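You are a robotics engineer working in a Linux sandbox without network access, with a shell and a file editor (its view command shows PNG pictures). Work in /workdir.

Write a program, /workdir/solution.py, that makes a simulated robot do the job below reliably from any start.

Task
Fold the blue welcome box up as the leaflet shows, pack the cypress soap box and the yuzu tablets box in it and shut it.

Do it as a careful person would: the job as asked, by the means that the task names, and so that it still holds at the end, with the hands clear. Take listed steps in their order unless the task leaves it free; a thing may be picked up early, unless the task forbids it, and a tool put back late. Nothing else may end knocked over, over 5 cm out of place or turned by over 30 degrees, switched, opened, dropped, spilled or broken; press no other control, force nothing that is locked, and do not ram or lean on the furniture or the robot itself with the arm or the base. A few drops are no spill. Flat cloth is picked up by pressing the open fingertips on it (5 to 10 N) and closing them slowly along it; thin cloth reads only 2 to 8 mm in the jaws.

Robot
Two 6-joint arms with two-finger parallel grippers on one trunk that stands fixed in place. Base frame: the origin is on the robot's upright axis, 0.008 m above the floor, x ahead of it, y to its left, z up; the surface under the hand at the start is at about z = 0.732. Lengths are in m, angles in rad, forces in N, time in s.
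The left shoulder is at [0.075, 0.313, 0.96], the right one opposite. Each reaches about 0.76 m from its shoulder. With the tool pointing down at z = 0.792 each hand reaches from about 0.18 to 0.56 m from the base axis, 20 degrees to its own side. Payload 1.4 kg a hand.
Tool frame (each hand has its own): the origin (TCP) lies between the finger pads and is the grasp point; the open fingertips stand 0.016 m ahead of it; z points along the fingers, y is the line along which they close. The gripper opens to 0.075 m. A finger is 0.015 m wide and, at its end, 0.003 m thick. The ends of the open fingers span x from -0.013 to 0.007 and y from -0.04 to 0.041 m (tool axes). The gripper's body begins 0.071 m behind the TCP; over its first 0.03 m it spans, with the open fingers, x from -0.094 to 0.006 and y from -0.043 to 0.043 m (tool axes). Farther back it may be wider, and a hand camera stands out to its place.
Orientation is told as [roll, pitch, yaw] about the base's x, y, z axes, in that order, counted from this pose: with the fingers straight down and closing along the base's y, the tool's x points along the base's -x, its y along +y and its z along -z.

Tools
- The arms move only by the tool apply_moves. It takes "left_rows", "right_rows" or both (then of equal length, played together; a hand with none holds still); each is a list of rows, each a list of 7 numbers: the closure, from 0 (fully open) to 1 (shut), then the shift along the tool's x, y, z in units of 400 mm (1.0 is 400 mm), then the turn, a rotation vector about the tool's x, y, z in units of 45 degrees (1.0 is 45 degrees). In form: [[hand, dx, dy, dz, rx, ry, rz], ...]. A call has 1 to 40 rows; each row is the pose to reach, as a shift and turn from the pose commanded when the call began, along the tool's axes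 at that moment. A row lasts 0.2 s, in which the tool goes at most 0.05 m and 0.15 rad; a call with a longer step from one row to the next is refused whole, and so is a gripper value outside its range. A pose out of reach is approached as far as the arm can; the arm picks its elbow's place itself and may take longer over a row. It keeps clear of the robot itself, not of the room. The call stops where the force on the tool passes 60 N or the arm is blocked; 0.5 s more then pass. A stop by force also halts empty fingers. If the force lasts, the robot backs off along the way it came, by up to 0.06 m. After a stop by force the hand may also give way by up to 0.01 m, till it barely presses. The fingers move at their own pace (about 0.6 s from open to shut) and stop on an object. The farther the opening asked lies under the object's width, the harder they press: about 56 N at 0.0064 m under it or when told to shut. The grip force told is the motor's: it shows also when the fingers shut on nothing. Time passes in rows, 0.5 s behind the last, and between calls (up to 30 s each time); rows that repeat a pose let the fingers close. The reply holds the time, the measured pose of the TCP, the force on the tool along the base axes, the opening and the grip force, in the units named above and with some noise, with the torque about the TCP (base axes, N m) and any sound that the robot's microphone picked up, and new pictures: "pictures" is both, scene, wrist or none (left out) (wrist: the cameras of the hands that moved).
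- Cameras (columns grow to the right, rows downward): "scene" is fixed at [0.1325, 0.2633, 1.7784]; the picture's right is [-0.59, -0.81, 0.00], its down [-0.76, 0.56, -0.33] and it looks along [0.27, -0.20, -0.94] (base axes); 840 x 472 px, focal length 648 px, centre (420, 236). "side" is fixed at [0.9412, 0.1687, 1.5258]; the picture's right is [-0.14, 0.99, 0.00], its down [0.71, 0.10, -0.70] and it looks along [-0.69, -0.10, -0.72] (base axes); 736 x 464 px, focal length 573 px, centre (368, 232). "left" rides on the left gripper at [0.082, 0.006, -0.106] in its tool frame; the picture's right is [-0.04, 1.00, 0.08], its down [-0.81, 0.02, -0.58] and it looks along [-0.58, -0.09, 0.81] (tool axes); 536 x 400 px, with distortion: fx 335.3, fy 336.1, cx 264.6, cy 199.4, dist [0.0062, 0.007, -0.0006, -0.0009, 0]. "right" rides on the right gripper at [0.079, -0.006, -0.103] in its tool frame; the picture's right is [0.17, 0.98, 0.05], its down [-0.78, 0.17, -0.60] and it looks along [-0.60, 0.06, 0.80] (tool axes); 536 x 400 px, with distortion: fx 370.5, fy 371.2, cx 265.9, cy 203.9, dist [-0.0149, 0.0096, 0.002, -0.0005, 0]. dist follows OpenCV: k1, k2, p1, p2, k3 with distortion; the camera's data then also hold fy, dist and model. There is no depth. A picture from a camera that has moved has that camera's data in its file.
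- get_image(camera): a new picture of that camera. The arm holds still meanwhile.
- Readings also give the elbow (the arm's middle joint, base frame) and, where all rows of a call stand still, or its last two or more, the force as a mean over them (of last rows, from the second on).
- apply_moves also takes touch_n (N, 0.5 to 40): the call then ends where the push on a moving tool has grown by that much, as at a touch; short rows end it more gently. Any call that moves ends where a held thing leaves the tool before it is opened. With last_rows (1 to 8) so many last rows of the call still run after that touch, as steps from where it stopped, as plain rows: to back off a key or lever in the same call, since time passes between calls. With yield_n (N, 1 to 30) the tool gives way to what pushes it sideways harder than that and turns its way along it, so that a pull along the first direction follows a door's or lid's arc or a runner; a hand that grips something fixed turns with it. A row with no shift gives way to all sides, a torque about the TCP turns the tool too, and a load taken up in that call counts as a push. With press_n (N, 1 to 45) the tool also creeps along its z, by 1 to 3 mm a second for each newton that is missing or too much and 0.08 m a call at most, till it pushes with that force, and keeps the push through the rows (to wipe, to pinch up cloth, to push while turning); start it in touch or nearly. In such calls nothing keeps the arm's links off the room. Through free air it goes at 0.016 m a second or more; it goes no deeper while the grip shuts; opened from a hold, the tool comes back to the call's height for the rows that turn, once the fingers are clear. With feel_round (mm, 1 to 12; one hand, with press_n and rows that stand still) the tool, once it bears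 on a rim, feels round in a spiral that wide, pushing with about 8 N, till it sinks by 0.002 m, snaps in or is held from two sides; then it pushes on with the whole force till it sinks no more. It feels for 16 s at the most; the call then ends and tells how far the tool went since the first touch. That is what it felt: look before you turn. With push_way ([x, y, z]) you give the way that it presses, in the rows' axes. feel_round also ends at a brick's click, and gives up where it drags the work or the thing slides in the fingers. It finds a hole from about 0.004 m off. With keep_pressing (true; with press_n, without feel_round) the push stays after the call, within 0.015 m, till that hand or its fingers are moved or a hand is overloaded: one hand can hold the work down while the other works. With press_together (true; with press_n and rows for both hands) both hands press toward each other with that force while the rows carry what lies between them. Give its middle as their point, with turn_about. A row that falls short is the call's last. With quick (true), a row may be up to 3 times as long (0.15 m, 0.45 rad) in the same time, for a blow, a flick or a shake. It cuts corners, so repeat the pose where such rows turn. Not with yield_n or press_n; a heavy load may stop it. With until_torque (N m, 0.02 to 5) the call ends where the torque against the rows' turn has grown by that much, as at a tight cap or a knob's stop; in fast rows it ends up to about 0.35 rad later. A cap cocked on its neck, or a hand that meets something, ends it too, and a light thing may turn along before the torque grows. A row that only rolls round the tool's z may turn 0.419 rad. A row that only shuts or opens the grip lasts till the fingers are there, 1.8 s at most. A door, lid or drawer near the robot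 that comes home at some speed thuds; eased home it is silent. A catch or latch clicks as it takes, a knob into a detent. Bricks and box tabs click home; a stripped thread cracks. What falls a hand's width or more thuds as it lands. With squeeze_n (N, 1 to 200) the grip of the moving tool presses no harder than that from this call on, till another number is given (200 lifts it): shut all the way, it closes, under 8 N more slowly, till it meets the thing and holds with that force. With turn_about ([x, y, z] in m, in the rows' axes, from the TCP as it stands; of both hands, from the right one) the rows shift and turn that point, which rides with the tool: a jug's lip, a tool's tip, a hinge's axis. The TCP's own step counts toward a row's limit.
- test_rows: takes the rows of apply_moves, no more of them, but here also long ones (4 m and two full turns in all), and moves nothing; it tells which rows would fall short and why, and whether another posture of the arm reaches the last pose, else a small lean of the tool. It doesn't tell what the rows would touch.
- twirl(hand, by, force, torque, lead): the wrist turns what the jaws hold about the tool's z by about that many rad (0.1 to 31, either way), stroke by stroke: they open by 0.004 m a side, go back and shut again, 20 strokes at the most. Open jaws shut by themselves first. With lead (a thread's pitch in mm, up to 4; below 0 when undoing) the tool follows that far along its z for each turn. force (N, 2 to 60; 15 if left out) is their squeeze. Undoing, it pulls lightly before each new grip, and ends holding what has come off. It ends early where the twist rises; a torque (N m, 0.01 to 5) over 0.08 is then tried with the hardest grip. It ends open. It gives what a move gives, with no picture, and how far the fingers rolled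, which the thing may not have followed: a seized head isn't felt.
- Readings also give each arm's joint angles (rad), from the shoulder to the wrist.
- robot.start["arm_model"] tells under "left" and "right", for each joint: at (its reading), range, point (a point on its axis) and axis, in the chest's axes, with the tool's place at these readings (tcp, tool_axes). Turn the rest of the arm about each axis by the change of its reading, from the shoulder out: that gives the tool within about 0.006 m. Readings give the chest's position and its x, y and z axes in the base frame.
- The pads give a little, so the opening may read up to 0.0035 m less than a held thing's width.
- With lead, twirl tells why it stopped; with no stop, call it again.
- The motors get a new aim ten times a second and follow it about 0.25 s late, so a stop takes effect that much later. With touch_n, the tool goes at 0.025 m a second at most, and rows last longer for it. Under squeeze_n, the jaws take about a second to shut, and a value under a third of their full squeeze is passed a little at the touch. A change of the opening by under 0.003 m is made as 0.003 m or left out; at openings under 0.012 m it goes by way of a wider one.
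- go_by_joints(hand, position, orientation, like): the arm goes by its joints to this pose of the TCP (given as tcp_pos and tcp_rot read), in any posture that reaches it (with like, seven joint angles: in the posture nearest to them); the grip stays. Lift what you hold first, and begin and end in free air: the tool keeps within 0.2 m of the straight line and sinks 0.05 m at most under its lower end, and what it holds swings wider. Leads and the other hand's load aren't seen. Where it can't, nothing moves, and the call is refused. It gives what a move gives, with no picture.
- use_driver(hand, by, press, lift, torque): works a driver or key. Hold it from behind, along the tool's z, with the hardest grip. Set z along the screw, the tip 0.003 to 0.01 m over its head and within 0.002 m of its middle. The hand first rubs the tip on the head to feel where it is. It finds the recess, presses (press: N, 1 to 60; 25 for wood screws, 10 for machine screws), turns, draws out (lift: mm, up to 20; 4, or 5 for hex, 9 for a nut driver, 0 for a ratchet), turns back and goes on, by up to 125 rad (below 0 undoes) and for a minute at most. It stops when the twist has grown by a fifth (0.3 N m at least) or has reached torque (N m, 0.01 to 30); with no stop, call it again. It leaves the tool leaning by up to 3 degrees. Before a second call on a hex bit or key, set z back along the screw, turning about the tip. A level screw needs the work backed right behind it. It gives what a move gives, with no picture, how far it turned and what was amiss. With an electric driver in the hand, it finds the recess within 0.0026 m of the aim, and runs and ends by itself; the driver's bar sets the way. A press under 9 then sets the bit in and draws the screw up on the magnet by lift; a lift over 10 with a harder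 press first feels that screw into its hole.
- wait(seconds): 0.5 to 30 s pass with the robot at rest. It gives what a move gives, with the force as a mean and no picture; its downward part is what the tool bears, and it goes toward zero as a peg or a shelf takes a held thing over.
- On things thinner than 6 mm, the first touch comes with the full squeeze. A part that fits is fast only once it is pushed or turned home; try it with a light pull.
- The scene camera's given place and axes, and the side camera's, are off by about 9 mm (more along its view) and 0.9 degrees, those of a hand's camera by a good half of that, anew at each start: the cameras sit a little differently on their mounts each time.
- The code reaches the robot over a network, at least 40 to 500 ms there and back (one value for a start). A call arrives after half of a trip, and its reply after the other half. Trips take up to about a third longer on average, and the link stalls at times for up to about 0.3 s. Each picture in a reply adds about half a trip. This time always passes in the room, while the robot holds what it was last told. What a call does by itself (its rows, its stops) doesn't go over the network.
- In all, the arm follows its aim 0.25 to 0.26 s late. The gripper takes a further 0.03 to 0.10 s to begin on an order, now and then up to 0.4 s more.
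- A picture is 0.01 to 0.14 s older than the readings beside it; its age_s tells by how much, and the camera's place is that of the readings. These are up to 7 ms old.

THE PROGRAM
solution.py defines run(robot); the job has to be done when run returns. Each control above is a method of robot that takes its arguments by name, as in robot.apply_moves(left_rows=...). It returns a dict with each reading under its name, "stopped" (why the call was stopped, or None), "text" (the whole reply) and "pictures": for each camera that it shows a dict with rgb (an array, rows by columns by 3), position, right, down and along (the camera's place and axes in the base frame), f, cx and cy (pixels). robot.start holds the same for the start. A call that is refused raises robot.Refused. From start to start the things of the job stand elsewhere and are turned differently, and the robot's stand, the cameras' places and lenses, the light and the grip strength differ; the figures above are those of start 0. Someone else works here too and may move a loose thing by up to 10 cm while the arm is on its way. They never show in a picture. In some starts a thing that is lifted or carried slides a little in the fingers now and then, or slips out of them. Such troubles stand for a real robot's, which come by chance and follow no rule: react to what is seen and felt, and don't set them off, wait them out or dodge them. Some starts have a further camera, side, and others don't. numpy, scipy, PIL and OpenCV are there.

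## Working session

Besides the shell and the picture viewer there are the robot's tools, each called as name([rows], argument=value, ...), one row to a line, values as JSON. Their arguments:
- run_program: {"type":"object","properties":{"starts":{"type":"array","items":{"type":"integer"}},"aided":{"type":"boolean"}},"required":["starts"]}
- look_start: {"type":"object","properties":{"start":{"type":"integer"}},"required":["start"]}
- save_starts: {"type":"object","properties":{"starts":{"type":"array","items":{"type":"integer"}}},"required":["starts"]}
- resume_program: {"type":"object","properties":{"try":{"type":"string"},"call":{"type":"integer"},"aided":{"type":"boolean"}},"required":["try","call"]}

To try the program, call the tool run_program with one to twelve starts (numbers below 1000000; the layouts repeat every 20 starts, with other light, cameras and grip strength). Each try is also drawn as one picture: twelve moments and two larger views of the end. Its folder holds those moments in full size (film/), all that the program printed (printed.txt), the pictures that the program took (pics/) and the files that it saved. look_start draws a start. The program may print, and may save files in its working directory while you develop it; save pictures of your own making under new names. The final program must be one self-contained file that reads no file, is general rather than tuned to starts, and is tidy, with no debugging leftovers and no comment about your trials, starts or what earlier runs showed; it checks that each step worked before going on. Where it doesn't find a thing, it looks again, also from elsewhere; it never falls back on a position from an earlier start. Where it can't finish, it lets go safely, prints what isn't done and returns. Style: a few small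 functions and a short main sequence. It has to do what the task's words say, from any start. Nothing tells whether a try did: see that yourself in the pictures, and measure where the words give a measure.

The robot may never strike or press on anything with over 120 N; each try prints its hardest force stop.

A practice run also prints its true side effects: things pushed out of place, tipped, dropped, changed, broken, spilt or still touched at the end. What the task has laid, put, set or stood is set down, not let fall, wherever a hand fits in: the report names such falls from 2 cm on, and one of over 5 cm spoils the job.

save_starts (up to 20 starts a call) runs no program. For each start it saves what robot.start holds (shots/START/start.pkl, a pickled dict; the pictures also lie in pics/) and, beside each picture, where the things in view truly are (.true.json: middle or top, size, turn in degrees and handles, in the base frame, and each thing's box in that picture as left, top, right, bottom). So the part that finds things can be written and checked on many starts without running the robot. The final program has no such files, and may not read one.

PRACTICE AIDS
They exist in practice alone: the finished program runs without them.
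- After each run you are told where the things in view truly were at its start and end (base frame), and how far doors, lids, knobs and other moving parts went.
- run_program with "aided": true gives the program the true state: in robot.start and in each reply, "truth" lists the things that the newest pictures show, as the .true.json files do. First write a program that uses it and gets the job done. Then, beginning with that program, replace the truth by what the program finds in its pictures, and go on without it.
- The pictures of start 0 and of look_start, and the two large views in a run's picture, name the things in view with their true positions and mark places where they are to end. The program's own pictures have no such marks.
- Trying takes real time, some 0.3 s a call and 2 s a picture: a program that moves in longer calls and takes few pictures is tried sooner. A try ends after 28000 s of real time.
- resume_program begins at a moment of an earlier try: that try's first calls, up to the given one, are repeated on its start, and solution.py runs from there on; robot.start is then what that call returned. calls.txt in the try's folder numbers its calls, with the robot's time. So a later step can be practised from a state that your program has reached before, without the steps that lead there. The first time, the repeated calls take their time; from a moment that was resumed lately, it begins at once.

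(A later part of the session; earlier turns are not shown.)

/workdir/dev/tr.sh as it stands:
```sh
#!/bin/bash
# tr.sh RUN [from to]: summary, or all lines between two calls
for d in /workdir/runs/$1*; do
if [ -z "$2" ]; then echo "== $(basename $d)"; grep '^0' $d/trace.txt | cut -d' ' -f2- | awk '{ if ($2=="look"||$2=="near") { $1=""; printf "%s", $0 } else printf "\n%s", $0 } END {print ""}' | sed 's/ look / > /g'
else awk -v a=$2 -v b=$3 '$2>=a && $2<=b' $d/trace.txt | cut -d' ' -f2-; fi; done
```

```bash
cd /workdir && bash dev/tr.sh 132 | cut -c1-250 | tail -14; grep "flatten_wing\| bend+" runs/132*/trace.txt | cut -c3-130
```

```text
250 fold_ear right front > 383,15,0 e0,-1,0 > 383,15,0 e-1,0,0 front78+0 back83-0 lfe86-1 lbe87-1 rfe87+1 rbe87+0
266 bend right 46 > 381,13,0 e0,-1,0 front88+0 > 381,13,0 e-1,-1,0 front88-0 back81+0 tuck-16+12 lfe86-2 lbe87+0 rfe87+1 rbe87+0 rw22-18
286 bend left 90 > 382,13,0 e0,-1,0 tuck-16+11 rw22-17 > 382,12,0 e0,-1,0 front88+0 back80+1 tuck-26+21 lfe86-1 lbe87+0 lw43-38 rfe87+3 rbe87-1
306 roll_side right > 383,13,0 e0,-1,0 tuck-26+21 lw43-38 > 378,19,1 e0,0,0 back88-0 tuck-26+16 lw43-39 rw22+3 ro30-0 rt1+0 ri1+1
336 ! draw_down+8 heard: click > 379,14,1 e0,-1,0 tuck2-5 lw43-46 rw-4-2 ro90+1 rt91-1 ri88+2
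344 seat right > 379,14,1 e0,-1,0 tuck2-5 lw43-47 ro90+1 rt93-3 ri86+4
351 roll_side left > 381,14,1 e0,0,0 back88+6 lid0-5 tuck2-5 lw43-53 > 379,13,1 e0,-2,0 back89+1 lw44-9 lo33+0 lt1-0 li1-0
379 ! draw_down+8 heard: click > 381,14,0 e0,-2,0 lw1+1 lo90+2 lt89+1 li91-1
387 seat left > 382,16,0 e0,-1,0 lo90+2 lt94-4 li85+5
394 fold_wing left > 378,16,-2 e-5,-1,-2 > 382,15,0 e-1,-1,0 lw92+1
413 fold_wing right > 378,16,2 e-7,0,1 > 383,16,1 e0,-1,0 rw90-0
432 close_lid right > 384,17,1 e0,-1,0
476   c 64,-284,1 z0 t0 y 151,314,-166 z0 t0 > 387,15,0 e-1,0,0 lid92+2 tuck88-4
483 STOP
273 bend+4 || r 70,109,121 e1,1,0
274 bend+5 back=81|| r 69,110,120 e0,2,-1 w2
275 bend+6 tuck=-16 rw=44|| r 51,102,123 e0,2,-1 w2
276 bend+8 || r -102,226,175 e3,1,0
293 bend+4 tuck=-4|| l 72,109,122 e0,1,2
294 bend+5 || l 72,108,120 e0,0,-1 w2
295 bend+6 tuck=-26 lw=89|| l 44,83,125 e-2,0,0 w2
296 bend+8 back=80|| l -103,224,173 e2,-1,-2
323 flatten_wing+6 tuck=-11|| r 45,107,123 e0,2,1
324 flatten_wing+7 tuck=-10 rw=24|| r 44,107,122 e0,1,0 w2
325 flatten_wing+8 tuck=11 rw=-31|| r 69,105,122 e0,1,0 w2
326 flatten_wing+9 || r -104,226,175 e1,1,0
366 flatten_wing+6 || l 37,103,123 e0,0,1
367 flatten_wing+7 tuck=-11 lw=35|| l 38,105,122 e1,2,0 w3
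368 flatten_wing+8 tuck=12 lw=-34|| l 69,103,124 e2,0,2 w2
369 flatten_wing+9 |box 3,1,-1| l -103,223,174 e2,-2,-1
```

```bash
cd /workdir && ls && wc -l src/*.py && cat dev/mk.sh
```

```text
__pycache__
dev
keep
pics
runs
shots
solution.py
src
start0
v
  116 src/a_geo.py
   84 src/b_box.py
  175 src/c_see.py
  144 src/d_arm.py
  240 src/e_rig.py
   73 src/f_items.py
  391 src/g_fold.py
  202 src/h_pack.py
  144 src/i_shut.py
   20 src/z_main.py
 1589 total
#!/bin/bash
# mk.sh [python assignments: RESUME=('046_start9',120) STOP='pry' PICS=('roll_side',)]
cd /workdir; (cat src/*.py dev/hook.py; echo "RESUME, STOP, PICS = None, None, ()"; for a in "$@"; do echo "$a"; done) > solution.py; python3 -m py_compile solution.py
```

```bash
cd /workdir && cat src/a_geo.py src/b_box.py src/c_see.py
```

```text
"""Folds the mailer box, packs the two small boxes in it and shuts it.

Lengths are in mm, angles in degrees, forces in N; poses are 4x4 matrices. The box frame lies on the table under the
middle of the box's floor, with x toward the lid. Moves are written for the left hand and mirrored for the right.
"""
import re
from collections import namedtuple
from contextlib import suppress
from itertools import product

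import cv2
import numpy as np
from scipy.ndimage import uniform_filter1d
from scipy.spatial.transform import Rotation

inv, norm = np.linalg.inv, np.linalg.norm
HANDS = ('left', 'right')
SIDE = {'left': 1, 'right': -1}
OTHER = {'left': 'right', 'right': 'left'}
DOWN = np.diag([-1., 1., -1.])


def turn(axis, deg):
    x, y, z = axis
    k = np.array([[0, -z, y], [z, 0, -x], [-y, x, 0]], float)
    a = np.radians(deg)
    return np.eye(3) + np.sin(a) * k + (1 - np.cos(a)) * k @ k


def rx(deg):
    return turn((1, 0, 0), deg)


def ry(deg):
    return turn((0, 1, 0), deg)


def rz(deg):
    return turn((0, 0, 1), deg)


def from_vec(v):
    n = norm(v)
    return turn(np.asarray(v) / n, n) if n > 1e-12 else np.eye(3)


def to_vec(r):
    return Rotation.from_matrix(r).as_rotvec(degrees=True)


def pose(r=np.eye(3), p=(0, 0, 0)):
    m = np.eye(4)
    m[:3, :3], m[:3, 3] = r, p
    return m


def nudge(v):
    """The pose for a shift v[:3] and a rotation vector v[3:]."""
    return pose(from_vec(v[3:6]), v[:3])


def about(point, axis, deg):
    r = turn(axis, deg)
    return pose(r, point - r @ point)


def carry(m, points):
    return np.asarray(points, float) @ m[:3, :3].T + m[:3, 3]


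def between(a, b, s):
    return pose(a[:3, :3] @ from_vec(s * to_vec(a[:3, :3].T @ b[:3, :3])), a[:3, 3] * (1 - s) + b[:3, 3] * s)


def gap(a, b):
    """The distance and the angle between two poses."""
    return norm(a[:3, 3] - b[:3, 3]), norm(to_vec(a[:3, :3].T @ b[:3, :3]))


def read_pose(reply, hand):
    r = Rotation.from_euler('xyz', reply[hand + '_tcp_rot']).as_matrix()
    return pose(r @ DOWN, 1000 * np.array(reply[hand + '_tcp_pos']))


def camera_pose(pic):
    r = Rotation.from_matrix(np.stack([pic['right'], pic['down'], pic['along']], 1)).as_matrix()
    return pose(r, 1000 * np.array(pic['position']))


def project(pic, cam, points):
    p = (np.asarray(points, float) - cam[:3, 3]) @ cam[:3, :3]
    z = np.maximum(p[..., 2], 1.)
    x, y = p[..., 0] / z, p[..., 1] / z
    k1, k2, p1, p2 = pic.get('dist', np.zeros(5))[:4]
    r = np.minimum(x * x + y * y, 2.)
    f, near = 1 + k1 * r + k2 * r * r, r < 2
    x, y = (x * f + near * (2 * p1 * x * y + p2 * (r + 2 * x * x)),
            y * f + near * (p1 * (r + 2 * y * y) + 2 * p2 * x * y))
    return np.stack([pic['f'] * x + pic['cx'] - .5, pic.get('fy', pic['f']) * y + pic['cy'] - .5], -1)


def sample(image, uv):
    uv = np.clip(uv, -1e4, 1e4).astype(np.float32)
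    return cv2.remap(image, uv[..., 0], uv[..., 1], cv2.INTER_LINEAR)


def solve(residuals, sigma, tolerance, x):
    """Robust least squares with a prior of zero +- sigma: the parameters and their information matrix."""
    prior = np.diag(np.power(sigma, -2.))
    for _ in range(3):
        r = residuals(x)
        j = np.stack([(residuals(x + .01 * e) - r) / .01 for e in np.eye(len(x))], 1)
        weighted = j.T / (1 + (r / tolerance) ** 2)
        information = weighted @ j + prior
        x = x - np.linalg.solve(information, weighted @ r + prior @ x)
    return x, information


# ---------------------------------------------------------------- the box's shape

CARD = 3.


def cut_blank():
    """name: (parent, a point on the crease, the crease's axis, outline) for each panel of the flat blank."""
    def both(half):
        return half + [(x, -y) for x, y in half[::-1]]

    tuck = [(209, 77.3), (238, 77.3), (246.5, 76), (254.5, 70.8), (259.6, 62.7), (260.9, 54)]
    ear = [(54.8, 90), (54.8, 134.7), (57.8, 137.7), (91.7, 137.7), (106, 113.2), (107.9, 90)]
    wing = [(111.2, 82.2), (117.6, 99.8), (128.1, 112.1), (140, 121.9), (155, 131.1), (185.9, 131.1), (202.4, 82.2)]
    panels = {'floor': (None, (0, 1, 0), both([(51.5, 93.2), (-51.5, 93.2)])),
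              'front': ('floor', (0, 1, 0), both([(-51.5, 90), (-109.4, 90)])),
              'back': ('floor', (0, -1, 0), both([(51.5, 90), (109.5, 90)])),
              'lid': ('back', (0, -1, 0), both([(109.5, 82.2), (209, 82.2)])),
              'tuck': ('lid', (0, -1, 0), both(tuck))}
    for hand, s in SIDE.items():
        for name, parent, outline in (
                ('front ear', 'front', [(-x, y) for x, y in ear]), ('back ear', 'back', ear), ('wing', 'lid', wing),
                ('outer', 'floor', [(-52.8, 93.2), (-52.8, 151.4), (52.8, 151.4), (52.8, 93.2)]),
                ('top', hand + ' outer', [(-49, 151.4), (-49, 158.1), (49, 158.1), (49, 151.4)]),
                ('inner', hand + ' top', [(-48.8, 158.1), (-46, 214.6), (46, 214.6), (48.8, 158.1)])):
            panels[f'{hand} {name}'] = (parent, (s, 0, 0), [(x, s * y) for x, y in outline])
    return {name: (parent, np.r_[outline[0], 0.], axis, np.c_[outline, np.zeros(len(outline))])
            for name, (parent, axis, outline) in panels.items()}


PANELS = cut_blank()


def card_surfaces():
    """The planes that bound the panels (plane, blue or not, panel) and points on their rims (point, tangent, panel)."""
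    planes, rims = [], []
    for n, (name, (_, _, _, outline)) in enumerate(PANELS.items()):
        creases = [(p, axis) for other, (parent, p, axis, _) in PANELS.items() if name in (other, parent)]
        planes += [(0, 0, s, -CARD / 2, 1, n) for s in (1, -1)]
        for a, b in zip(outline, np.roll(outline, 1, 0)):
            along = (b - a) / norm(b - a)
            out = np.cross(along, (0, 0, 1))
            out *= np.sign(out @ (a - outline.mean(0)))
            planes.append((*out, -out @ a, any(norm(np.cross([a - p, b - p], axis)) < .1 for p, axis in creases), n))
            rims += [(*p[:2], s * CARD / 2, *along, n) for s in (1, -1)
                     for p in np.linspace(a, b, int(norm(b - a) / 5) + 2)[1:-1]]
    planes, rims = np.array(planes), np.array(rims)
    return planes[:, :4], planes[:, 4] > 0, planes[:, 5].astype(int), rims[:, :3], rims[:, 3:6], rims[:, 6].astype(int)


PLANES, PLANE_BLUE, PLANE_PANEL, RIM, RIM_ALONG, RIM_PANEL = card_surfaces()


def panel_poses(folds):
    """Each panel's pose in the box frame at these angles of the creases."""
    poses = {None: pose(p=(0, 0, CARD / 2))}
    for name, (parent, point, axis, _) in PANELS.items():
        poses[name] = poses[parent] @ about(point, axis, folds[name]) if folds.get(name) else poses[parent]
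    return {name: poses[name] for name in PANELS}


def outlines(place, folds):
    return [carry(place @ m, PANELS[name][3]) for name, m in panel_poses(folds).items()]


def rim_points(folds, which, ahead=0.):
    m = np.array(list(panel_poses(folds).values()))[RIM_PANEL[which]]
    return np.einsum('nij,nj->ni', m[:, :3, :3], RIM[which] + ahead * RIM_ALONG[which]) + m[:, :3, 3]


def meets_blue(folds, eye, rays):
    """Whether each ray first meets a blue face of the card, and not a brown cut edge or nothing."""
    planes = np.einsum('ni,nij->nj', PLANES, inv(list(panel_poses(folds).values()))[PLANE_PANEL])
    slope = (planes[:, :3] @ rays.T).astype(np.float32) + 1e-9
    depth = -(planes @ np.r_[eye, 1]).astype(np.float32)[:, None] / slope
    nearest, blue = np.full(len(rays), np.inf), np.zeros(len(rays), bool)
    for n in range(len(PANELS)):
        own = PLANE_PANEL == n
        entries = np.where(slope[own] < 0, depth[own], 0)
        entry = entries.max(0)
        hit = entry < np.minimum(nearest, np.where(slope[own] > 0, depth[own], np.inf).min(0))
        nearest[hit], blue[hit] = entry[hit], PLANE_BLUE[own][entries[:, hit].argmax(0)]
    return blue


# ---------------------------------------------------------------- seeing

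BLUE = 1.55  # the card's blue over its red, at the least, in a balanced picture
CELL = 2.
MAP = np.stack(np.meshgrid(np.arange(-100, 900, CELL), np.arange(-700, 700, CELL), 0., indexing='ij'), -1)[:, :, 0]


def cells(points):
    """Where points lie in MAP, as OpenCV's columns and rows."""
    return np.round((points - MAP[0, 0])[:, 1::-1] / CELL).astype(np.int32)


def cooled(pic, gain):
    """A picture with its blue raised against its red."""
    return {**pic, 'rgb': cv2.transform(pic['rgb'], np.diag([gain ** -.5, 1, gain ** .5]))}


class View:
    """A picture and the pose of its camera."""

    def __init__(self, pic, camera):
        self.pic, self.camera = pic, camera
        rgb = pic['rgb'].astype(np.float32)
        soft = cv2.GaussianBlur(rgb, (0, 0), .7)
        self.tint = rgb[..., 2] - rgb[..., 0]
        cold = (soft[..., 2] - soft[..., 0]) / (soft.sum(2) + 30)
        self.blue = np.clip(cold / np.clip(.7 * np.median(np.r_[cold[cold > .04], .17]), .06, .12), -1, 1)
        warm = soft[..., 0] - soft[..., 2]
        self.bare = cv2.erode(np.uint8(warm > max(8, .45 * np.percentile(warm, 80))), np.ones((5, 5)))

    def borders(self, camera, folds):
        """The rim points at which blue should end, their pixels and the outward normals there."""
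        which = np.arange(len(RIM))
        points, ahead = rim_points(folds, which), rim_points(folds, which, 1.)
        rays = points - camera[:3, 3]
        aside = np.cross(rays, ahead - points)
        aside *= (.5 / self.pic['f'] * norm(rays, axis=1) / (norm(aside, axis=1) + 1e-9))[:, None]
        inner, outer = meets_blue(folds, camera[:3, 3], np.r_[rays - aside, rays + aside]).reshape(2, -1)
        aside *= (1. * inner - outer)[:, None]
        uv, on, off = project(self.pic, camera, [points, ahead, points + aside])
        normals = (on - uv)[:, ::-1] * (1, -1)
        normals *= (np.sign(((off - uv) * normals).sum(1)) / (norm(normals, axis=1) + 1e-9))[:, None]
        keep = (inner != outer) & (uv > 6).all(1) & (uv < np.subtract(self.blue.shape[::-1], 7)).all(1)
        keep[keep] = meets_blue(folds, camera[:3, 3], (rays - 4.5 * aside)[keep])  # a face seen edge-on shows no colour
        return which[keep], uv[keep], normals[keep]

    def edges(self, camera, folds, reach):
        """Like borders, but with the pixels at which blue does end, looked for within reach."""
        which, uv, normals = self.borders(camera, folds)
        if not len(which):
            return which, uv, normals
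        steps = np.arange(-reach - 2.5, reach + 2.6, .5)
        lines, along = uv[:, None] + steps[:, None] * normals[:, None], normals[:, None, ::-1] * (1, -1)
        tint, blue = (sum(sample(m, lines + k * along) for k in (-1, 0, 1)) / 3 for m in (self.tint, self.blue))
        drop = tint[:, 2:-6] - tint[:, 6:-2]
        ends = (blue[:, :-8] > .6) & (np.minimum(blue[:, 6:-2], blue[:, 8:]) < .2)
        i, k = np.arange(len(uv)), np.argmax((drop * ends)[:, 1:-1], 1) + 1
        a, b, c = drop[i, k - 1], drop[i, k], drop[i, k + 1]
        offset = steps[k + 4] + .25 * (a - c) / np.minimum(a - 2 * b + c, -1e-3)
        seen = uv + offset[:, None] * normals
        across, aside = (np.abs(seen @ d.T - (uv * d).sum(1)) for d in (normals, along[:, 0]))
        rivals = (normals @ normals.T > .8) & (aside < 5) & (across < np.abs(offset)[:, None] - 1)
        found = ends[i, k] & (b >= np.maximum(a, c)) & (b > 8) & ~rivals.any(1)
        return which[found], seen[found], normals[found]

    def support(self, place, folds):
        """How well the picture bears out the box's borders, less the bare table that shows where card should be."""
        _, uv, normals = self.borders(inv(place) @ self.camera, folds)
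        if not len(uv):
            return 0.
        inner, *outer = np.maximum(sample(self.blue, np.array([uv + k * normals for k in (-1.8, .8, 1.6)])), 0)
        shape = np.zeros_like(self.bare)
        for p in outlines(place, folds):
            cv2.fillConvexPoly(shape, np.round(project(self.pic, self.camera, p)).astype(np.int32), 1)
        pixel = norm((self.camera - place)[:3, 3]) / self.pic['f']
        return np.sum(inner * (1 - 1.7 * np.minimum(*outer)) - .3) - np.count_nonzero(shape & self.bare) * pixel ** 2 / 15

    def from_above(self, image, height):
        """An image of this view, laid out on MAP at that height."""
        return sample(image, project(self.pic, self.camera, MAP + (0, 0, height)))


def fit_edges(views, model, sigma, reaches):
    """Fits x so that model(x), each view's camera in the box frame and the folds, explains the edges seen.

    Gives x, its information matrix and the number of rim points that agree."""
    x = np.zeros(len(sigma))
    for reach in reaches:
        cameras, folds = model(x)
        found = [view.edges(camera, folds, reach) for view, camera in zip(views, cameras)]

        def misses(y):
            cameras, folds = model(y)
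            return np.concatenate([((project(view.pic, camera, rim_points(folds, which)) - uv) * normals).sum(1)
                                   for view, camera, (which, uv, normals) in zip(views, cameras, found)])

        x, information = solve(misses, sigma, reach / 4, x)
    return x, information, np.sum(np.abs(misses(x)) < .8)


def search_box(view, place, folds, reach, turns):
    """The place near this one at which the box's silhouette covers the blue in the picture best, and how well."""
    half = int(300 / CELL)
    (column, row), = cells(place[None, :3, 3])
    size = 2 * (half + int(reach / CELL)) + 1
    blue = cv2.getRectSubPix(view.from_above(view.blue, place[2, 3]), (size, size), (float(column), float(row)))
    eye, found = view.camera[:3, 3] - place[:3, 3], []
    for deg in turns:
        turned, shape = pose(rz(deg) @ place[:3, :3]), np.zeros((2 * half + 1,) * 2, np.float32)
        for p in outlines(turned, folds):
            shadow = eye + (p - eye) * eye[2] / (eye[2] - p[:, 2:])
            cv2.fillConvexPoly(shape, np.round(shadow[:, 1::-1] / CELL + half).astype(np.int32), 1)
        pattern = 2 * shape - cv2.dilate(shape, np.ones((17, 17)))
        _, score, _, at_cell = cv2.minMaxLoc(cv2.matchTemplate(blue, pattern, cv2.TM_CCORR))
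        shift = CELL * (np.array(at_cell[::-1]) - int(reach / CELL))
        found.append((pose(p=place[:3, 3] + (*shift, 0)) @ turned, score / np.abs(pattern).sum()))
    return max(found, key=lambda f: f[1])


def aim_camera(view, place, spread):
    """The camera's pose, within spread of the given one, at which the flat blank covers the blue in the picture best."""
    inside = np.zeros(MAP.shape[:2], np.uint8)
    for p in outlines(place, {}):
        cv2.fillConvexPoly(inside, cells(p), 1)
    signs = (2. * inside - cv2.dilate(inside, np.ones((21, 21))))[::4, ::4]
    points, signs = MAP[::4, ::4][signs != 0] + (0, 0, place[2, 3] + CARD), signs[signs != 0]
    camera = view.camera
    for limit in (spread, spread / 2.5, spread / 6):
        tilts = np.linspace(-limit, limit, 9)
        camera = max((camera @ nudge((0, 0, 3 * z, a, b, c)) for a, b, c, z in product(tilts, tilts, *[tilts[1::3]] * 2)),
                     key=lambda m: sample(view.blue, project(view.pic, m, points[None]))[0] @ signs)
    return camera


def fit_camera(view, place, spreads):
    """The camera's pose over the flat blank and its information matrix, or None; its aim may be off by these spreads."""
    def fit(camera):
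        x, information, count = fit_edges([view], lambda y: ([camera @ nudge(y)], {}), [15] * 3 + [3] * 3, (14, 9, 5, 3, 2))
        return count, camera @ nudge(x), information

    count, camera, information = max((fit(inv(place) @ aim_camera(view, place, s)) for s in spreads), key=lambda f: f[0])
    return (camera, information) if count > max(60, .25 * len(view.borders(camera, {})[0])) else None


def fit_box(views, place, folds, free):
    """The box's place and free folds from a close guess at them, and the number of rim points that agree."""
    def state(y):
        return place @ pose(rz(y[2]), (*y[:2], 0)), {**folds, **{name: folds[name] + d for name, d in zip(free, y[3:])}}

    def model(y):
        moved, bent = state(y)
        return [inv(moved) @ view.camera for view in views], bent

    x, _, count = fit_edges(views, model, [10, 10, 5] + [2] * len(free), (8, 4, 2, 2))
    return *state(x), count


def track_box(views, place, folds, choices):
    """The box's place and folds now, from what they were; each of the choices lists what some folds may have become."""
    def refine(place, folds):
        for _ in range(2):
            for choice in choices:
                folds = max(({**folds, **change} for change in choice),
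                            key=lambda f: sum(view.support(place, f) for view in views))
            place, folds, count = fit_box(views, place, folds, free)
        return place, folds, count

    named = {name for choice in choices for name in choice[0]}
    free = [name for name in folds if name in named or folds['left outer'] < 82]  # rolled sides make the tray rigid
    guesses = [place, search_box(views[0], place, folds, 130, range(-40, 41, 2))[0]]
    if np.less(gap(*guesses), (5, 2.5)).all():
        guesses.pop()
    return max((refine(guess, folds) for guess in guesses), key=lambda fit: fit[2])
```

```bash
cd /workdir && cat src/d_arm.py src/e_rig.py src/f_items.py
```

```text
# ---------------------------------------------------------------- the arms

TIP = 16.3
OPEN = 75.
MIRROR = np.diag([1., -1., 1., 1.])
JOINTS = [0, 1, 3, 4, 5, 6]
MASSES = np.array([.1, 1.47, .98, .47, .4, .65])  # kg, of the link behind each joint
SAG = np.array([0, .05, .05, .35, .1, 0])  # degrees per N m that the joints' readings miss
PLAY = np.array([0, 0, 0, .12, .1, 0])
STIFFNESS = np.array([80, 80, 80, 30, 15, 15])  # N m per rad
ERRORS = np.array([2] * 6 + [15] * 3 + [1] * 3 + [3, 3, 6] + [.5] * 3)  # of the joints, the base and the camera's mount
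Row = namedtuple('Row', 'q tool tip effort')


class Trouble(Exception):
    """A step has gone wrong."""


class Arm:
    """An arm's kinematics, its calibration and what it was last told."""

    def __init__(self, start, hand):
        model, chest = start['arm_model'][hand], np.array(start['chest position'])
        self.zero, self.range = (np.degrees(model[k])[JOINTS] for k in ('at', 'range'))
        self.range[2, 0] = 24  # the elbow is kept short of its dead point
        self.points = 1000 * (np.array(model['point'])[JOINTS] + chest)
        self.axes = np.array([a / norm(a) for a in np.array(model['axis'])[JOINTS]])
        self.tool = pose(Rotation.from_matrix(np.array(model['tool_axes']).T).as_matrix(), 1000 * (model['tcp'] + chest))
        self.hand, self.offsets, self.base, self.mount = hand, np.zeros(6), np.eye(4), np.eye(4)
        self.read(start)
        self.settle(self.width)
        self.lens = start['pictures'][hand]
        self.eye = pose(p=(0, 0, -TIP)) @ self.bracket(self.lens)

    def read(self, reply):
        rounded = np.degrees(reply[self.hand + '_joint angles'])[JOINTS]
        self.q = self.inverse(read_pose(reply, self.hand), rounded, (-360, 360))[0]
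        self.width, self.grip = 1000 * reply[self.hand + '_gripper_width'], reply[self.hand + '_grasp_force']

    def holds_item(self):
        return 36 < self.width < 62 and self.grip > 1

    def settle(self, width):
        """Takes the measured pose as the commanded one, as the robot does after a stop."""
        self.told = Row(self.q, self.forward(self.q)[0], self.tip(), np.r_[width, 0, 0, 0])

    def fall_short(self, before, miss):
        """Takes the last row back toward the one before, by the distance and the angle that the robot has refused."""
        s = min(1, np.dot(miss, (1, 2)) / (np.dot(gap(before.tool, self.told.tool), (1, 2)) + 1e-6))
        q, effort = self.told.q * (1 - s) + before.q * s, self.told.effort * (1 - s) + before.effort * s
        self.told = Row(q, self.forward(q)[0], between(self.told.tip, before.tip, s), effort)

    def forward(self, q):
        """The tool's pose, and a point and the axis of each joint."""
        m, points, axes = np.eye(4), [], []
        for point, axis, deg in zip(self.points, self.axes, q - self.zero):
            m = m @ about(point, axis, deg)
            points.append(carry(m, point))
            axes.append(m[:3, :3] @ axis)
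        return m @ self.tool, np.array(points), np.array(axes)

    def inverse(self, goal, q, limits):
        """The joint angles near q for a pose of the tool, and by how much they miss it."""
        for _ in range(30):
            m, points, axes = self.forward(q)
            miss = np.r_[goal[:3, 3] - m[:3, 3], 3 * to_vec(goal[:3, :3] @ m[:3, :3].T)]
            if norm(miss) < .02:
                break
            j = np.vstack([np.radians(np.cross(axes, m[:3, 3] - points)).T, 3 * axes.T])
            for _ in range(2):  # once more without the joints that are at their limits
                step = np.linalg.solve(j.T @ j + 1e-3 * np.eye(6), j.T @ miss)
                j = j * (np.clip(q + step, *limits) != q)
            q = np.clip(q + step * min(1, 25 / np.abs(step).max()), *limits)
        return q, norm(miss)

    def bend(self, q):
        """How far the joints give under the arm's own weight, beyond their readings."""
        tool, p, axes = self.forward(q)
        middles = np.array([p[1], *(p[1:4] + p[2:5]) / 2, p[5], carry(tool, (-44, 0, -85))])
        load = np.array([np.cross(MASSES[j:] @ (middles[j:] - p[j]), (0, 0, -.00981)) @ axes[j] for j in range(6)])
        return SAG * load + PLAY * np.tanh(load / .03)

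    def tip(self):
        """The true pose of the point between the fingertips."""
        return self.base @ self.forward(self.q + self.offsets + self.bend(self.q))[0] @ pose(p=(0, 0, TIP))

    def bracket(self, pic):
        """The camera's pose on the tool, as its data give it."""
        return inv(self.forward(self.q)[0]) @ camera_pose(pic)

    def camera(self, pic):
        return self.tip() @ pose(p=(0, 0, -TIP)) @ self.bracket(pic) @ self.mount

    def sees(self, tip, points):
        """How many of the points the camera has in view at that pose of the tip."""
        uv = project(self.lens, tip @ self.eye, points) / self.lens['rgb'].shape[1::-1]
        return np.all((uv > .04) & (uv < (.96, .75)), 1).sum()

    def command(self, tip, push, q):
        """The joint angles to ask for so that the tip is at that pose and pushes with that force, and the miss."""
        tip = inv(self.base) @ tip
        true, miss = self.inverse(tip @ pose(p=(0, 0, -TIP)), q + self.offsets, self.range.T)
        _, points, axes = self.forward(true)
        torques = np.cross(axes, tip[:3, 3] - points) @ (push @ self.base[:3, :3]) / 1000
        return true - self.offsets - self.bend(true - self.offsets) + torques * (np.degrees(1 / STIFFNESS) + SAG), miss

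    def row(self, tip, effort, q):
        q, miss = self.command(tip, effort[1:], q)
        if miss > 60:
            raise Trouble(f'a pose is out of the {self.hand} hand\'s reach')
        return Row(q, self.forward(q)[0], tip, effort)

    def encode(self, row):
        m = inv(self.told.tool) @ row.tool
        return np.r_[np.clip(1 - row.effort[0] / OPEN, 0, 1), m[:3, 3] / 400, to_vec(m[:3, :3]) / 45].tolist()

    def room(self, tip):
        """The margin that a pose of the tip leaves to the joints' limits and to the stand's beam."""
        q, miss = self.command(tip, np.zeros(3), np.array([0., 40, 80, 50, 90, 0]))
        parts = carry(self.forward(q)[0], [(-44, 0, -78), (90, 0, -118)])
        beam = np.hypot(parts[:, 0] - 145, np.maximum(parts[:, 2] - 880, 0)) - (79, 55)
        return min(*(q - self.range[:, 0]), *(self.range[:, 1] - q), *beam) - miss

    def calibrate(self, sightings, place):
        """Fits the joints' offsets, the base and the camera's mount to pictures of the flat blank."""
        def camera(x, q, bracket):
            return nudge(x[6:12]) @ inv(place) @ self.forward(q + x[:6])[0] @ bracket @ nudge(x[12:])

        def misses(x):
            slips = [(weight, inv(seen) @ camera(x, q, bracket)) for q, bracket, seen, weight in fits]
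            return np.concatenate([weight @ np.r_[m[:3, 3], to_vec(m[:3, :3])] for weight, m in slips])

        x, fits = np.zeros(18), []
        for q, bracket, pic in sightings:
            fit = fit_camera(View(pic, place @ camera(x, q, bracket)), place, (1, 4) if len(fits) > 3 else (1, 4, 12))
            if fit:
                spread = .64 * inv(fit[1]) + np.diag([.3] * 3 + [.08] * 3) ** 2
                fits.append((q, bracket, fit[0], np.linalg.cholesky(inv(spread)).T))
                x, _ = solve(misses, ERRORS, 3 if len(fits) > 4 else 100, x)
        if len(fits) < 6 or np.median(np.abs(misses(x))) > 2:
            return None
        return x[:6], place @ nudge(x[6:12]) @ inv(place), nudge(x[12:])


# ---------------------------------------------------------------- moving and looking

def at(x, y, z, yaw=-90., out=0., back=0., lean=0., swing=0., width=0., spot=(0, 0, 0), push=(0, 0, 0)):
    """A waypoint: the pose that puts a spot near the tip (tool axes) at x, y, z, and the effort (opening and push).

    The hand leans toward its own side by out, toward the robot by back and toward its camera by lean; swing turns the
    leaning hand about the upright."""
    tip = pose(rz(swing) @ ry(-back) @ rx(-out) @ rz(yaw) @ ry(-lean) @ DOWN, (x, y, z)) @ pose(p=np.negative(spot))
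    return tip, np.r_[width, push].astype(float)


def shifted(way, *shift):
    return pose(p=shift) @ way[0], way[1]


def pushing(way, *push):
    return way[0], np.r_[way[1][0], push]


def opened(way, width):
    return way[0], np.r_[width, way[1][1:]]


def mirrored(hand, m):
    return m if hand == 'left' else MIRROR @ m @ MIRROR


TABLE = 740.
SHOULDER = np.array([75., 313.])
HOME = pose(p=(380, 0, TABLE))  # where the box is folded
PARK = at(-105, 225, 175, yaw=-60, out=20, width=OPEN)
ABREAST = at(10, 215, 175, yaw=-105, out=20, width=OPEN)
AWAY = at(-180, 530, 210, yaw=-30, width=OPEN)


class Rig:
    """The robot with its arms and cameras, and the box as it was last seen."""

    def __init__(self, robot):
        self.robot, self.arms = robot, {hand: Arm(robot.start, hand) for hand in HANDS}
        self.scene = camera_pose(robot.start['pictures']['scene'])
        self.frame, self.place, self.folds, self.heard = HOME, HOME, dict.fromkeys(PANELS, 0.), ''
        self.goal, self.busy, self.gains = HOME[0, 3], 'left', dict.fromkeys(('scene', *HANDS), 1.)

    def in_place(self, slack=1):
        """Whether the box lies straight ahead, at the distance that is its goal for now."""
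        off = self.place[0, 3] - self.goal, self.place[1, 3], gap(self.place, HOME)[1]
        return np.all(np.abs(off) < np.multiply(slack, (12, 20, 4)))

    def own(self, hand, m):
        """A pose as it is written in that hand's waypoints."""
        return mirrored(hand, inv(self.frame) @ m)

    def here(self, hand):
        """The hand's last waypoint, without its push."""
        told = self.arms[hand].told
        return pushing((self.own(hand, told.tip), told.effort), 0, 0, 0)

    def trail(self, hand):
        """How far the hand has stayed short of its last waypoint."""
        return (self.here(hand)[0] - self.own(hand, self.arms[hand].tip()))[:3, 3]

    def room(self, hand, way):
        return self.arms[hand].room(self.frame @ mirrored(hand, way[0]))

    def sees(self, hand, way, points):
        return self.arms[hand].sees(self.frame @ mirrored(hand, way[0]), points)

    def plan(self, ways, step):
        """Rows, each for all hands that move, on straight lines through the waypoints."""
        rows = [{hand: self.arms[hand].told for hand in ways}]
        for i in range(max(map(len, ways.values()))):
            was, goals = rows[-1], {}
            for hand, way in ways.items():
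                tip, (width, x, y, z) = way[min(i, len(way) - 1)]
                goals[hand] = self.frame @ mirrored(hand, tip), np.r_[width, self.frame[:3, :3] @ (x, SIDE[hand] * y, z)]
            count = 1 + int(max(max(*np.divide(gap(was[hand].tip, tip), (step, 7)), norm((effort - was[hand].effort)[1:]) / 6)
                                for hand, (tip, effort) in goals.items()))
            for s in np.arange(1, count + 1) / count:
                rows.append({hand: self.arms[hand].row(between(was[hand].tip, tip, s),
                                                       was[hand].effort * (1 - s) + effort * s, rows[-1][hand].q)
                             for hand, (tip, effort) in goals.items()})
        return rows[1:]

    def bridge(self, rows):
        """The rows with more of them between those that lie too far apart for the robot."""
        out = [{hand: self.arms[hand].told for hand in rows[0]}]
        for row in rows:
            was = out[-1]
            count = 1 + int(max(max(np.divide(gap(was[hand].tool, r.tool), (45, 7.8))) for hand, r in row.items()))
            for s in np.arange(1, count + 1) / count:
                angles = {hand: was[hand].q * (1 - s) + r.q * s for hand, r in row.items()}
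                out.append({hand: row[hand]._replace(q=q, tool=self.arms[hand].forward(q)[0]) for hand, q in angles.items()})
        return out[1:]

    def go(self, hand, way, other=None, step=35., hold=0, **options):
        """Moves a hand, and with it the other one, through waypoints and holds the last for so many rows."""
        rows = self.plan({h: w if isinstance(w, list) else [w] for h, w in ((hand, way), (OTHER[hand], other)) if w}, step)
        rows, self.busy = rows + rows[-1:] * hold, hand
        while rows:
            rows, options = self.play(self.bridge(rows), options), {}

    def play(self, rows, options):
        """Sends one call's worth of rows and gives those that remain."""
        told = {hand: arm.told for hand, arm in self.arms.items()}
        reply = self.robot.apply_moves(**{hand + '_rows': [self.arms[hand].encode(row[hand]) for row in rows[:40]]
                                          for hand in rows[0]}, **options)
        text, steps = reply['text'], [{**told, **row} for row in [told, *rows]]
        ended = re.search(r'(?:in |\()row (\d+)', text)
        done = int(ended.group(1)) if ended else min(40, len(rows))
        self.heard += ' '.join(re.findall(r'heard.*', text))
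        for hand, arm in self.arms.items():
            arm.read(reply)
            arm.told = steps[done][hand]
            short = re.search(hand + r' hand out of reach.*?short by ([\d.]+) m and ([\d.]+) rad', text)
            if reply['stopped']:
                arm.settle(arm.told.effort[0])
            elif short:
                arm.fall_short(steps[done - 1][hand], np.array(short.groups(), float) * (1000, 57.3))
        if reply['stopped'] and 'left the tool' in text:
            return steps[done + 1:] or steps[-1:]
        if reply['stopped'] or ended and any(gap(self.arms[h].told.tip, row.tip)[0] > 15 for h, row in rows[-1].items()):
            raise Trouble(f"a move has ended early ({reply['stopped'] or 'out of reach'})")
        return [] if ended else rows[40:]

    def park(self, way=PARK):
        self.frame = HOME
        self.go('left', way, way, hold=1, squeeze_n=200)
        for hand, arm in self.arms.items():
            if np.greater(gap(arm.told.tip, arm.tip()), (9, 4)).any():
                arm.settle(OPEN)
                self.go(hand, way, hold=1)

    def withdraw(self, hand):
        """Lowers a small box that the hand still holds, lets go and lifts the hand off the work."""
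        arm = self.arms[hand]
        if arm.holds_item():
            self.go(hand, shifted(self.here(hand), 0, 0, 5 - self.here(hand)[0][2, 3]), step=10)
        for share in (0, .2, .5):  # a hand that cannot rise as it is turned turns toward PARK on the way
            tip, effort = self.own(hand, arm.tip()), np.r_[min(OPEN, arm.width + 10), 0, 0, 0]
            high = pose(between(tip, PARK[0], share)[:3, :3], (*tip[:2, 3], max(130, tip[2, 3])))
            with suppress(Trouble):
                self.go(hand, [(tip, effort)] * 4 + [(high, effort), PARK], squeeze_n=200)
                return

    def retreat(self):
        """Takes away first the hand that was at work, and then the one that may be holding the box."""
        self.frame = HOME
        for hand in (self.busy, OTHER[self.busy]):
            self.withdraw(hand)
        self.park()

    def view(self, camera):
        pic = cooled(self.robot.get_image(camera=camera)['pictures'][camera], self.gains[camera])
        return View(pic, self.scene if camera == 'scene' else self.arms[camera].camera(pic))

    def balance(self, camera, views):
        """Undoes a camera's warm cast, where the flat blank looks grey in these views; gives them corrected."""
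        points = carry(self.place, [list(product(range(-90, 240, 10), range(-80, 81, 10), [CARD]))])
        ratios = [blue / red for view in views
                  for red, _, blue in sample(view.pic['rgb'], project(view.pic, view.camera, points))[0] if red]
        gain = BLUE / np.clip(np.percentile(ratios + [BLUE], 70), 1, BLUE)
        self.gains[camera] *= gain
        return [View(cooled(view.pic, gain), view.camera) for view in views]

    def look(self, *choices, hands=HANDS):
        """Sees where the box is and how it is folded, and makes its frame that of the next moves."""
        views = [self.view(camera) for camera in ('scene', *hands)]
        if self.folds['front'] > 45 and any({'front', 'lid'} & set(choice[0]) for choice in choices):
            self.park(ABREAST)  # only from here do an upright front wall and a low lid stand out against the table
            views += [self.view(hand) for hand in HANDS]
            self.park()
        self.place, self.folds, count = track_box(views, self.place, self.folds, choices)
        self.frame = self.place
        expected = sum(len(view.borders(inv(self.place) @ view.camera, self.folds)[0]) for view in views)
        if count <= expected * (.25 if hands == HANDS else .1):  # a hand at work hides a part of the box
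            raise Trouble('the box is not to be seen')


def angles(name, low, high, step=3):
    return [{name: deg} for deg in range(low, high + 1, step)]


def find_blank(rig):
    """Finds the flat blank in the scene camera, and that camera's true pose over it."""
    for way in (AWAY, shifted(AWAY, 150, -100, 50), PARK):
        rig.park(way)
        view = rig.view('scene')
        rig.place, score = search_box(view, pose(p=(340, 0, TABLE)), {}, 280, range(-70, 71, 2))
        fit = score > .55 and fit_camera(*rig.balance('scene', [view]), rig.place, [1])
        if fit:
            rig.scene = rig.place @ fit[0]
            return
    raise Trouble('the flat box is not to be seen')


SURVEY = [(-90, 10, 0, 150), (-90, -20, 20, 90), (-60, 0, -15, 150), (-30, 25, 0, 90), (0, 0, 10, 150), (0, 45, -15, 150),
          (0, -20, -15, 90), (40, 25, 20, 90), (45, 55, -10, 150), (80, 55, 20, 100), (80, 20, 0, 150), (80, 25, 30, 150)]


def survey(rig, hand):
    """Pictures of the blank from a hand's camera at each of SURVEY's yaws, leans and heights."""
    arm, rim, postures, views = rig.arms[hand], carry(rig.place, RIM), [], []
    for yaw, out, back, z in SURVEY:
        ways = [at(x - HOME[0, 3], y, z, yaw, out, back, width=OPEN)
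                for x in range(240, 450, 40) for y in range(-120, 330, 40) if np.hypot(x, y) < 450]
        ways.sort(key=lambda w: -rig.sees(hand, w, rim))
        way = next((w for w in ways if rig.room(hand, w) > 8), None)
        if way:
            try:
                rig.go(hand, way, hold=2)
            except Trouble:  # a picture from where the hand has got to serves as well
                rig.go(hand, rig.here(hand), hold=2)
            views.append(rig.view(hand))
            postures.append((arm.q + arm.bend(arm.q), arm.bracket(views[-1].pic)))
    rig.go(hand, [at(-60, 250, 190, yaw=20, width=OPEN), AWAY])
    return [(*posture, view.pic) for posture, view in zip(postures, rig.balance(hand, views))]


def calibrate(rig):
    """Finds the blank and measures both arms' errors against it."""
    for _ in range(3):
        find_blank(rig)
        fits = {hand: arm.calibrate(survey(rig, hand), rig.place) for hand, arm in rig.arms.items()}
        now = track_box([rig.view('scene')], rig.place, {}, [])[0]
        if all(fits.values()) and gap(now, rig.place)[0] < 2:
            break
    else:
        raise Trouble('the arms could not be measured against the box')
    for hand, arm in rig.arms.items():
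        arm.offsets, arm.base, arm.mount = fits[hand]
    tip = HOME @ at(-60, 0, 50)[0]
    read = [arm.row(mirrored(hand, tip), np.zeros(4), arm.q).tool[:2, 3] for hand, arm in rig.arms.items()]
    centred = pose(p=(*np.mean(read, 0) - tip[:2, 3], 0))
    rig.place, rig.scene = centred @ rig.place, centred @ rig.scene
    for arm in rig.arms.values():
        arm.base = centred @ arm.base
        arm.told = arm.told._replace(tip=arm.tip())


# ---------------------------------------------------------------- finding the small boxes

LENGTHS, WIDTHS, HEIGHT = range(68, 101, 4), range(44, 57, 4), 17.
Item = namedtuple('Item', 'score place size')


def surfaces(view):
    """A picture's colours on a log scale, how much each pixel looks like wood, and how much like a pale carton."""
    rgb = view.pic['rgb'].astype(np.float32)
    light = rgb.sum(2) + 30
    wood = np.clip((-view.tint / light - .06) / .04, 0, 1)
    pale = np.clip(5 * light / np.average(light, weights=wood + 1e-6) - 2, 0, 1) * (view.blue < .6)
    return np.log(rgb + 30), wood, pale.astype(np.float32)


def edge_maps(image):
    """How clearly an edge runs across the rows, and across the columns, at each cell of an image."""
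    down, right = (norm(cv2.Sobel(cv2.blur(image, size), cv2.CV_32F, *order), axis=2) / 8
                   for size, order in (((3, 1), (0, 1)), ((1, 3), (1, 0))))
    return [np.maximum(a - 2 * b - .01, 0) / (a + .02) for a, b in ((down, right), (right, down))]


def item_scores(view, maps, frame, grid):
    """For each point of a grid, how well a small box along the frame's x fits there, and its best length and width."""
    (colours, wood, pale), camera = maps, inv(frame) @ view.camera
    high, low = (project(view.pic, camera, grid + (0, 0, z)) for z in (HEIGHT, 0))
    inner, outer = (cv2.boxFilter(sample(wood, low), -1, size, normalize=False) for size in ((39, 59), (53, 73)))
    score, sizes = (outer - inner) / (53 * 73 - 39 * 59) * cv2.blur(sample(pale, high), (19, 31)), []
    edges, toward = [edge_maps(sample(colours, uv)) for uv in (high, low)], camera[:3, 3] - grid
    for axis, spans, side in ((0, LENGTHS, WIDTHS[0]), (1, WIDTHS, LENGTHS[0])):
        top, foot = (uniform_filter1d(m[axis], int(side / CELL) + 1, 1 - axis) for m in edges)
        ahead, behind = (top + .4 * foot * (s * toward[..., axis] > .15 * toward[..., 2]) for s in (1, -1))
        pairs = np.array([np.roll(ahead, -k, axis) * np.roll(behind, k, axis) for k in np.int32(np.divide(spans, 2 * CELL))])
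        score *= np.sqrt(np.abs(pairs.max(0)))
        sizes.append(np.take(spans, pairs.argmax(0)))
    return score, np.stack(sizes, -1)


def apart(items):
    """The items, the clearest first, without those that overlap a clearer one."""
    kept = []
    for item in sorted(items, key=lambda i: -i.score):
        if all(gap(item.place, other.place)[0] > 55 for other in kept):
            kept.append(item)
    return kept


def find_items(view, centre, reach):
    """What looks like a small box on the table within reach of a point."""
    steps, maps, found = np.arange(-reach - 70, reach + 70, CELL), surfaces(view), []
    grid = np.stack(np.meshgrid(steps, steps, 0., indexing='ij'), -1)[:, :, 0]
    for deg in range(0, 180, 4):
        frame = pose(rz(deg), (*centre[:2], TABLE))
        score, sizes = item_scores(view, maps, frame, grid)
        peaks = (score > .12) & (score == cv2.dilate(score, np.ones((25, 25)))) & (norm(grid, axis=2) < reach)
        found += [Item(s, frame @ pose(p=p), size) for s, p, size in zip(score[peaks], grid[peaks], sizes[peaks])]
    return apart(found)


def spot_items(rig, count):
    """That many small boxes outside of the big one, as the scene camera and the hands' cameras see them together."""
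    for way in (AWAY, at(-80, 380, 230, yaw=0, width=OPEN), at(-100, 260, 230, yaw=-30, width=OPEN)):
        rig.park(way)
        scene, seen = rig.view('scene'), []
        for hand in HANDS:
            seen += [item for view in (scene, rig.view(hand)) for item in find_items(view, (450, 280 * SIDE[hand]), 350)
                     if item.place[1, 3] * SIDE[hand] > 0 and gap(item.place, rig.place)[0] > 80]
        items = apart(item._replace(score=sum(i.score for i in seen if gap(i.place, item.place)[0] < 15)) for item in seen)
        if len(items) >= count and items[count - 1].score > .4:
            return items[:count]
    raise Trouble('a small box is not to be seen')
```

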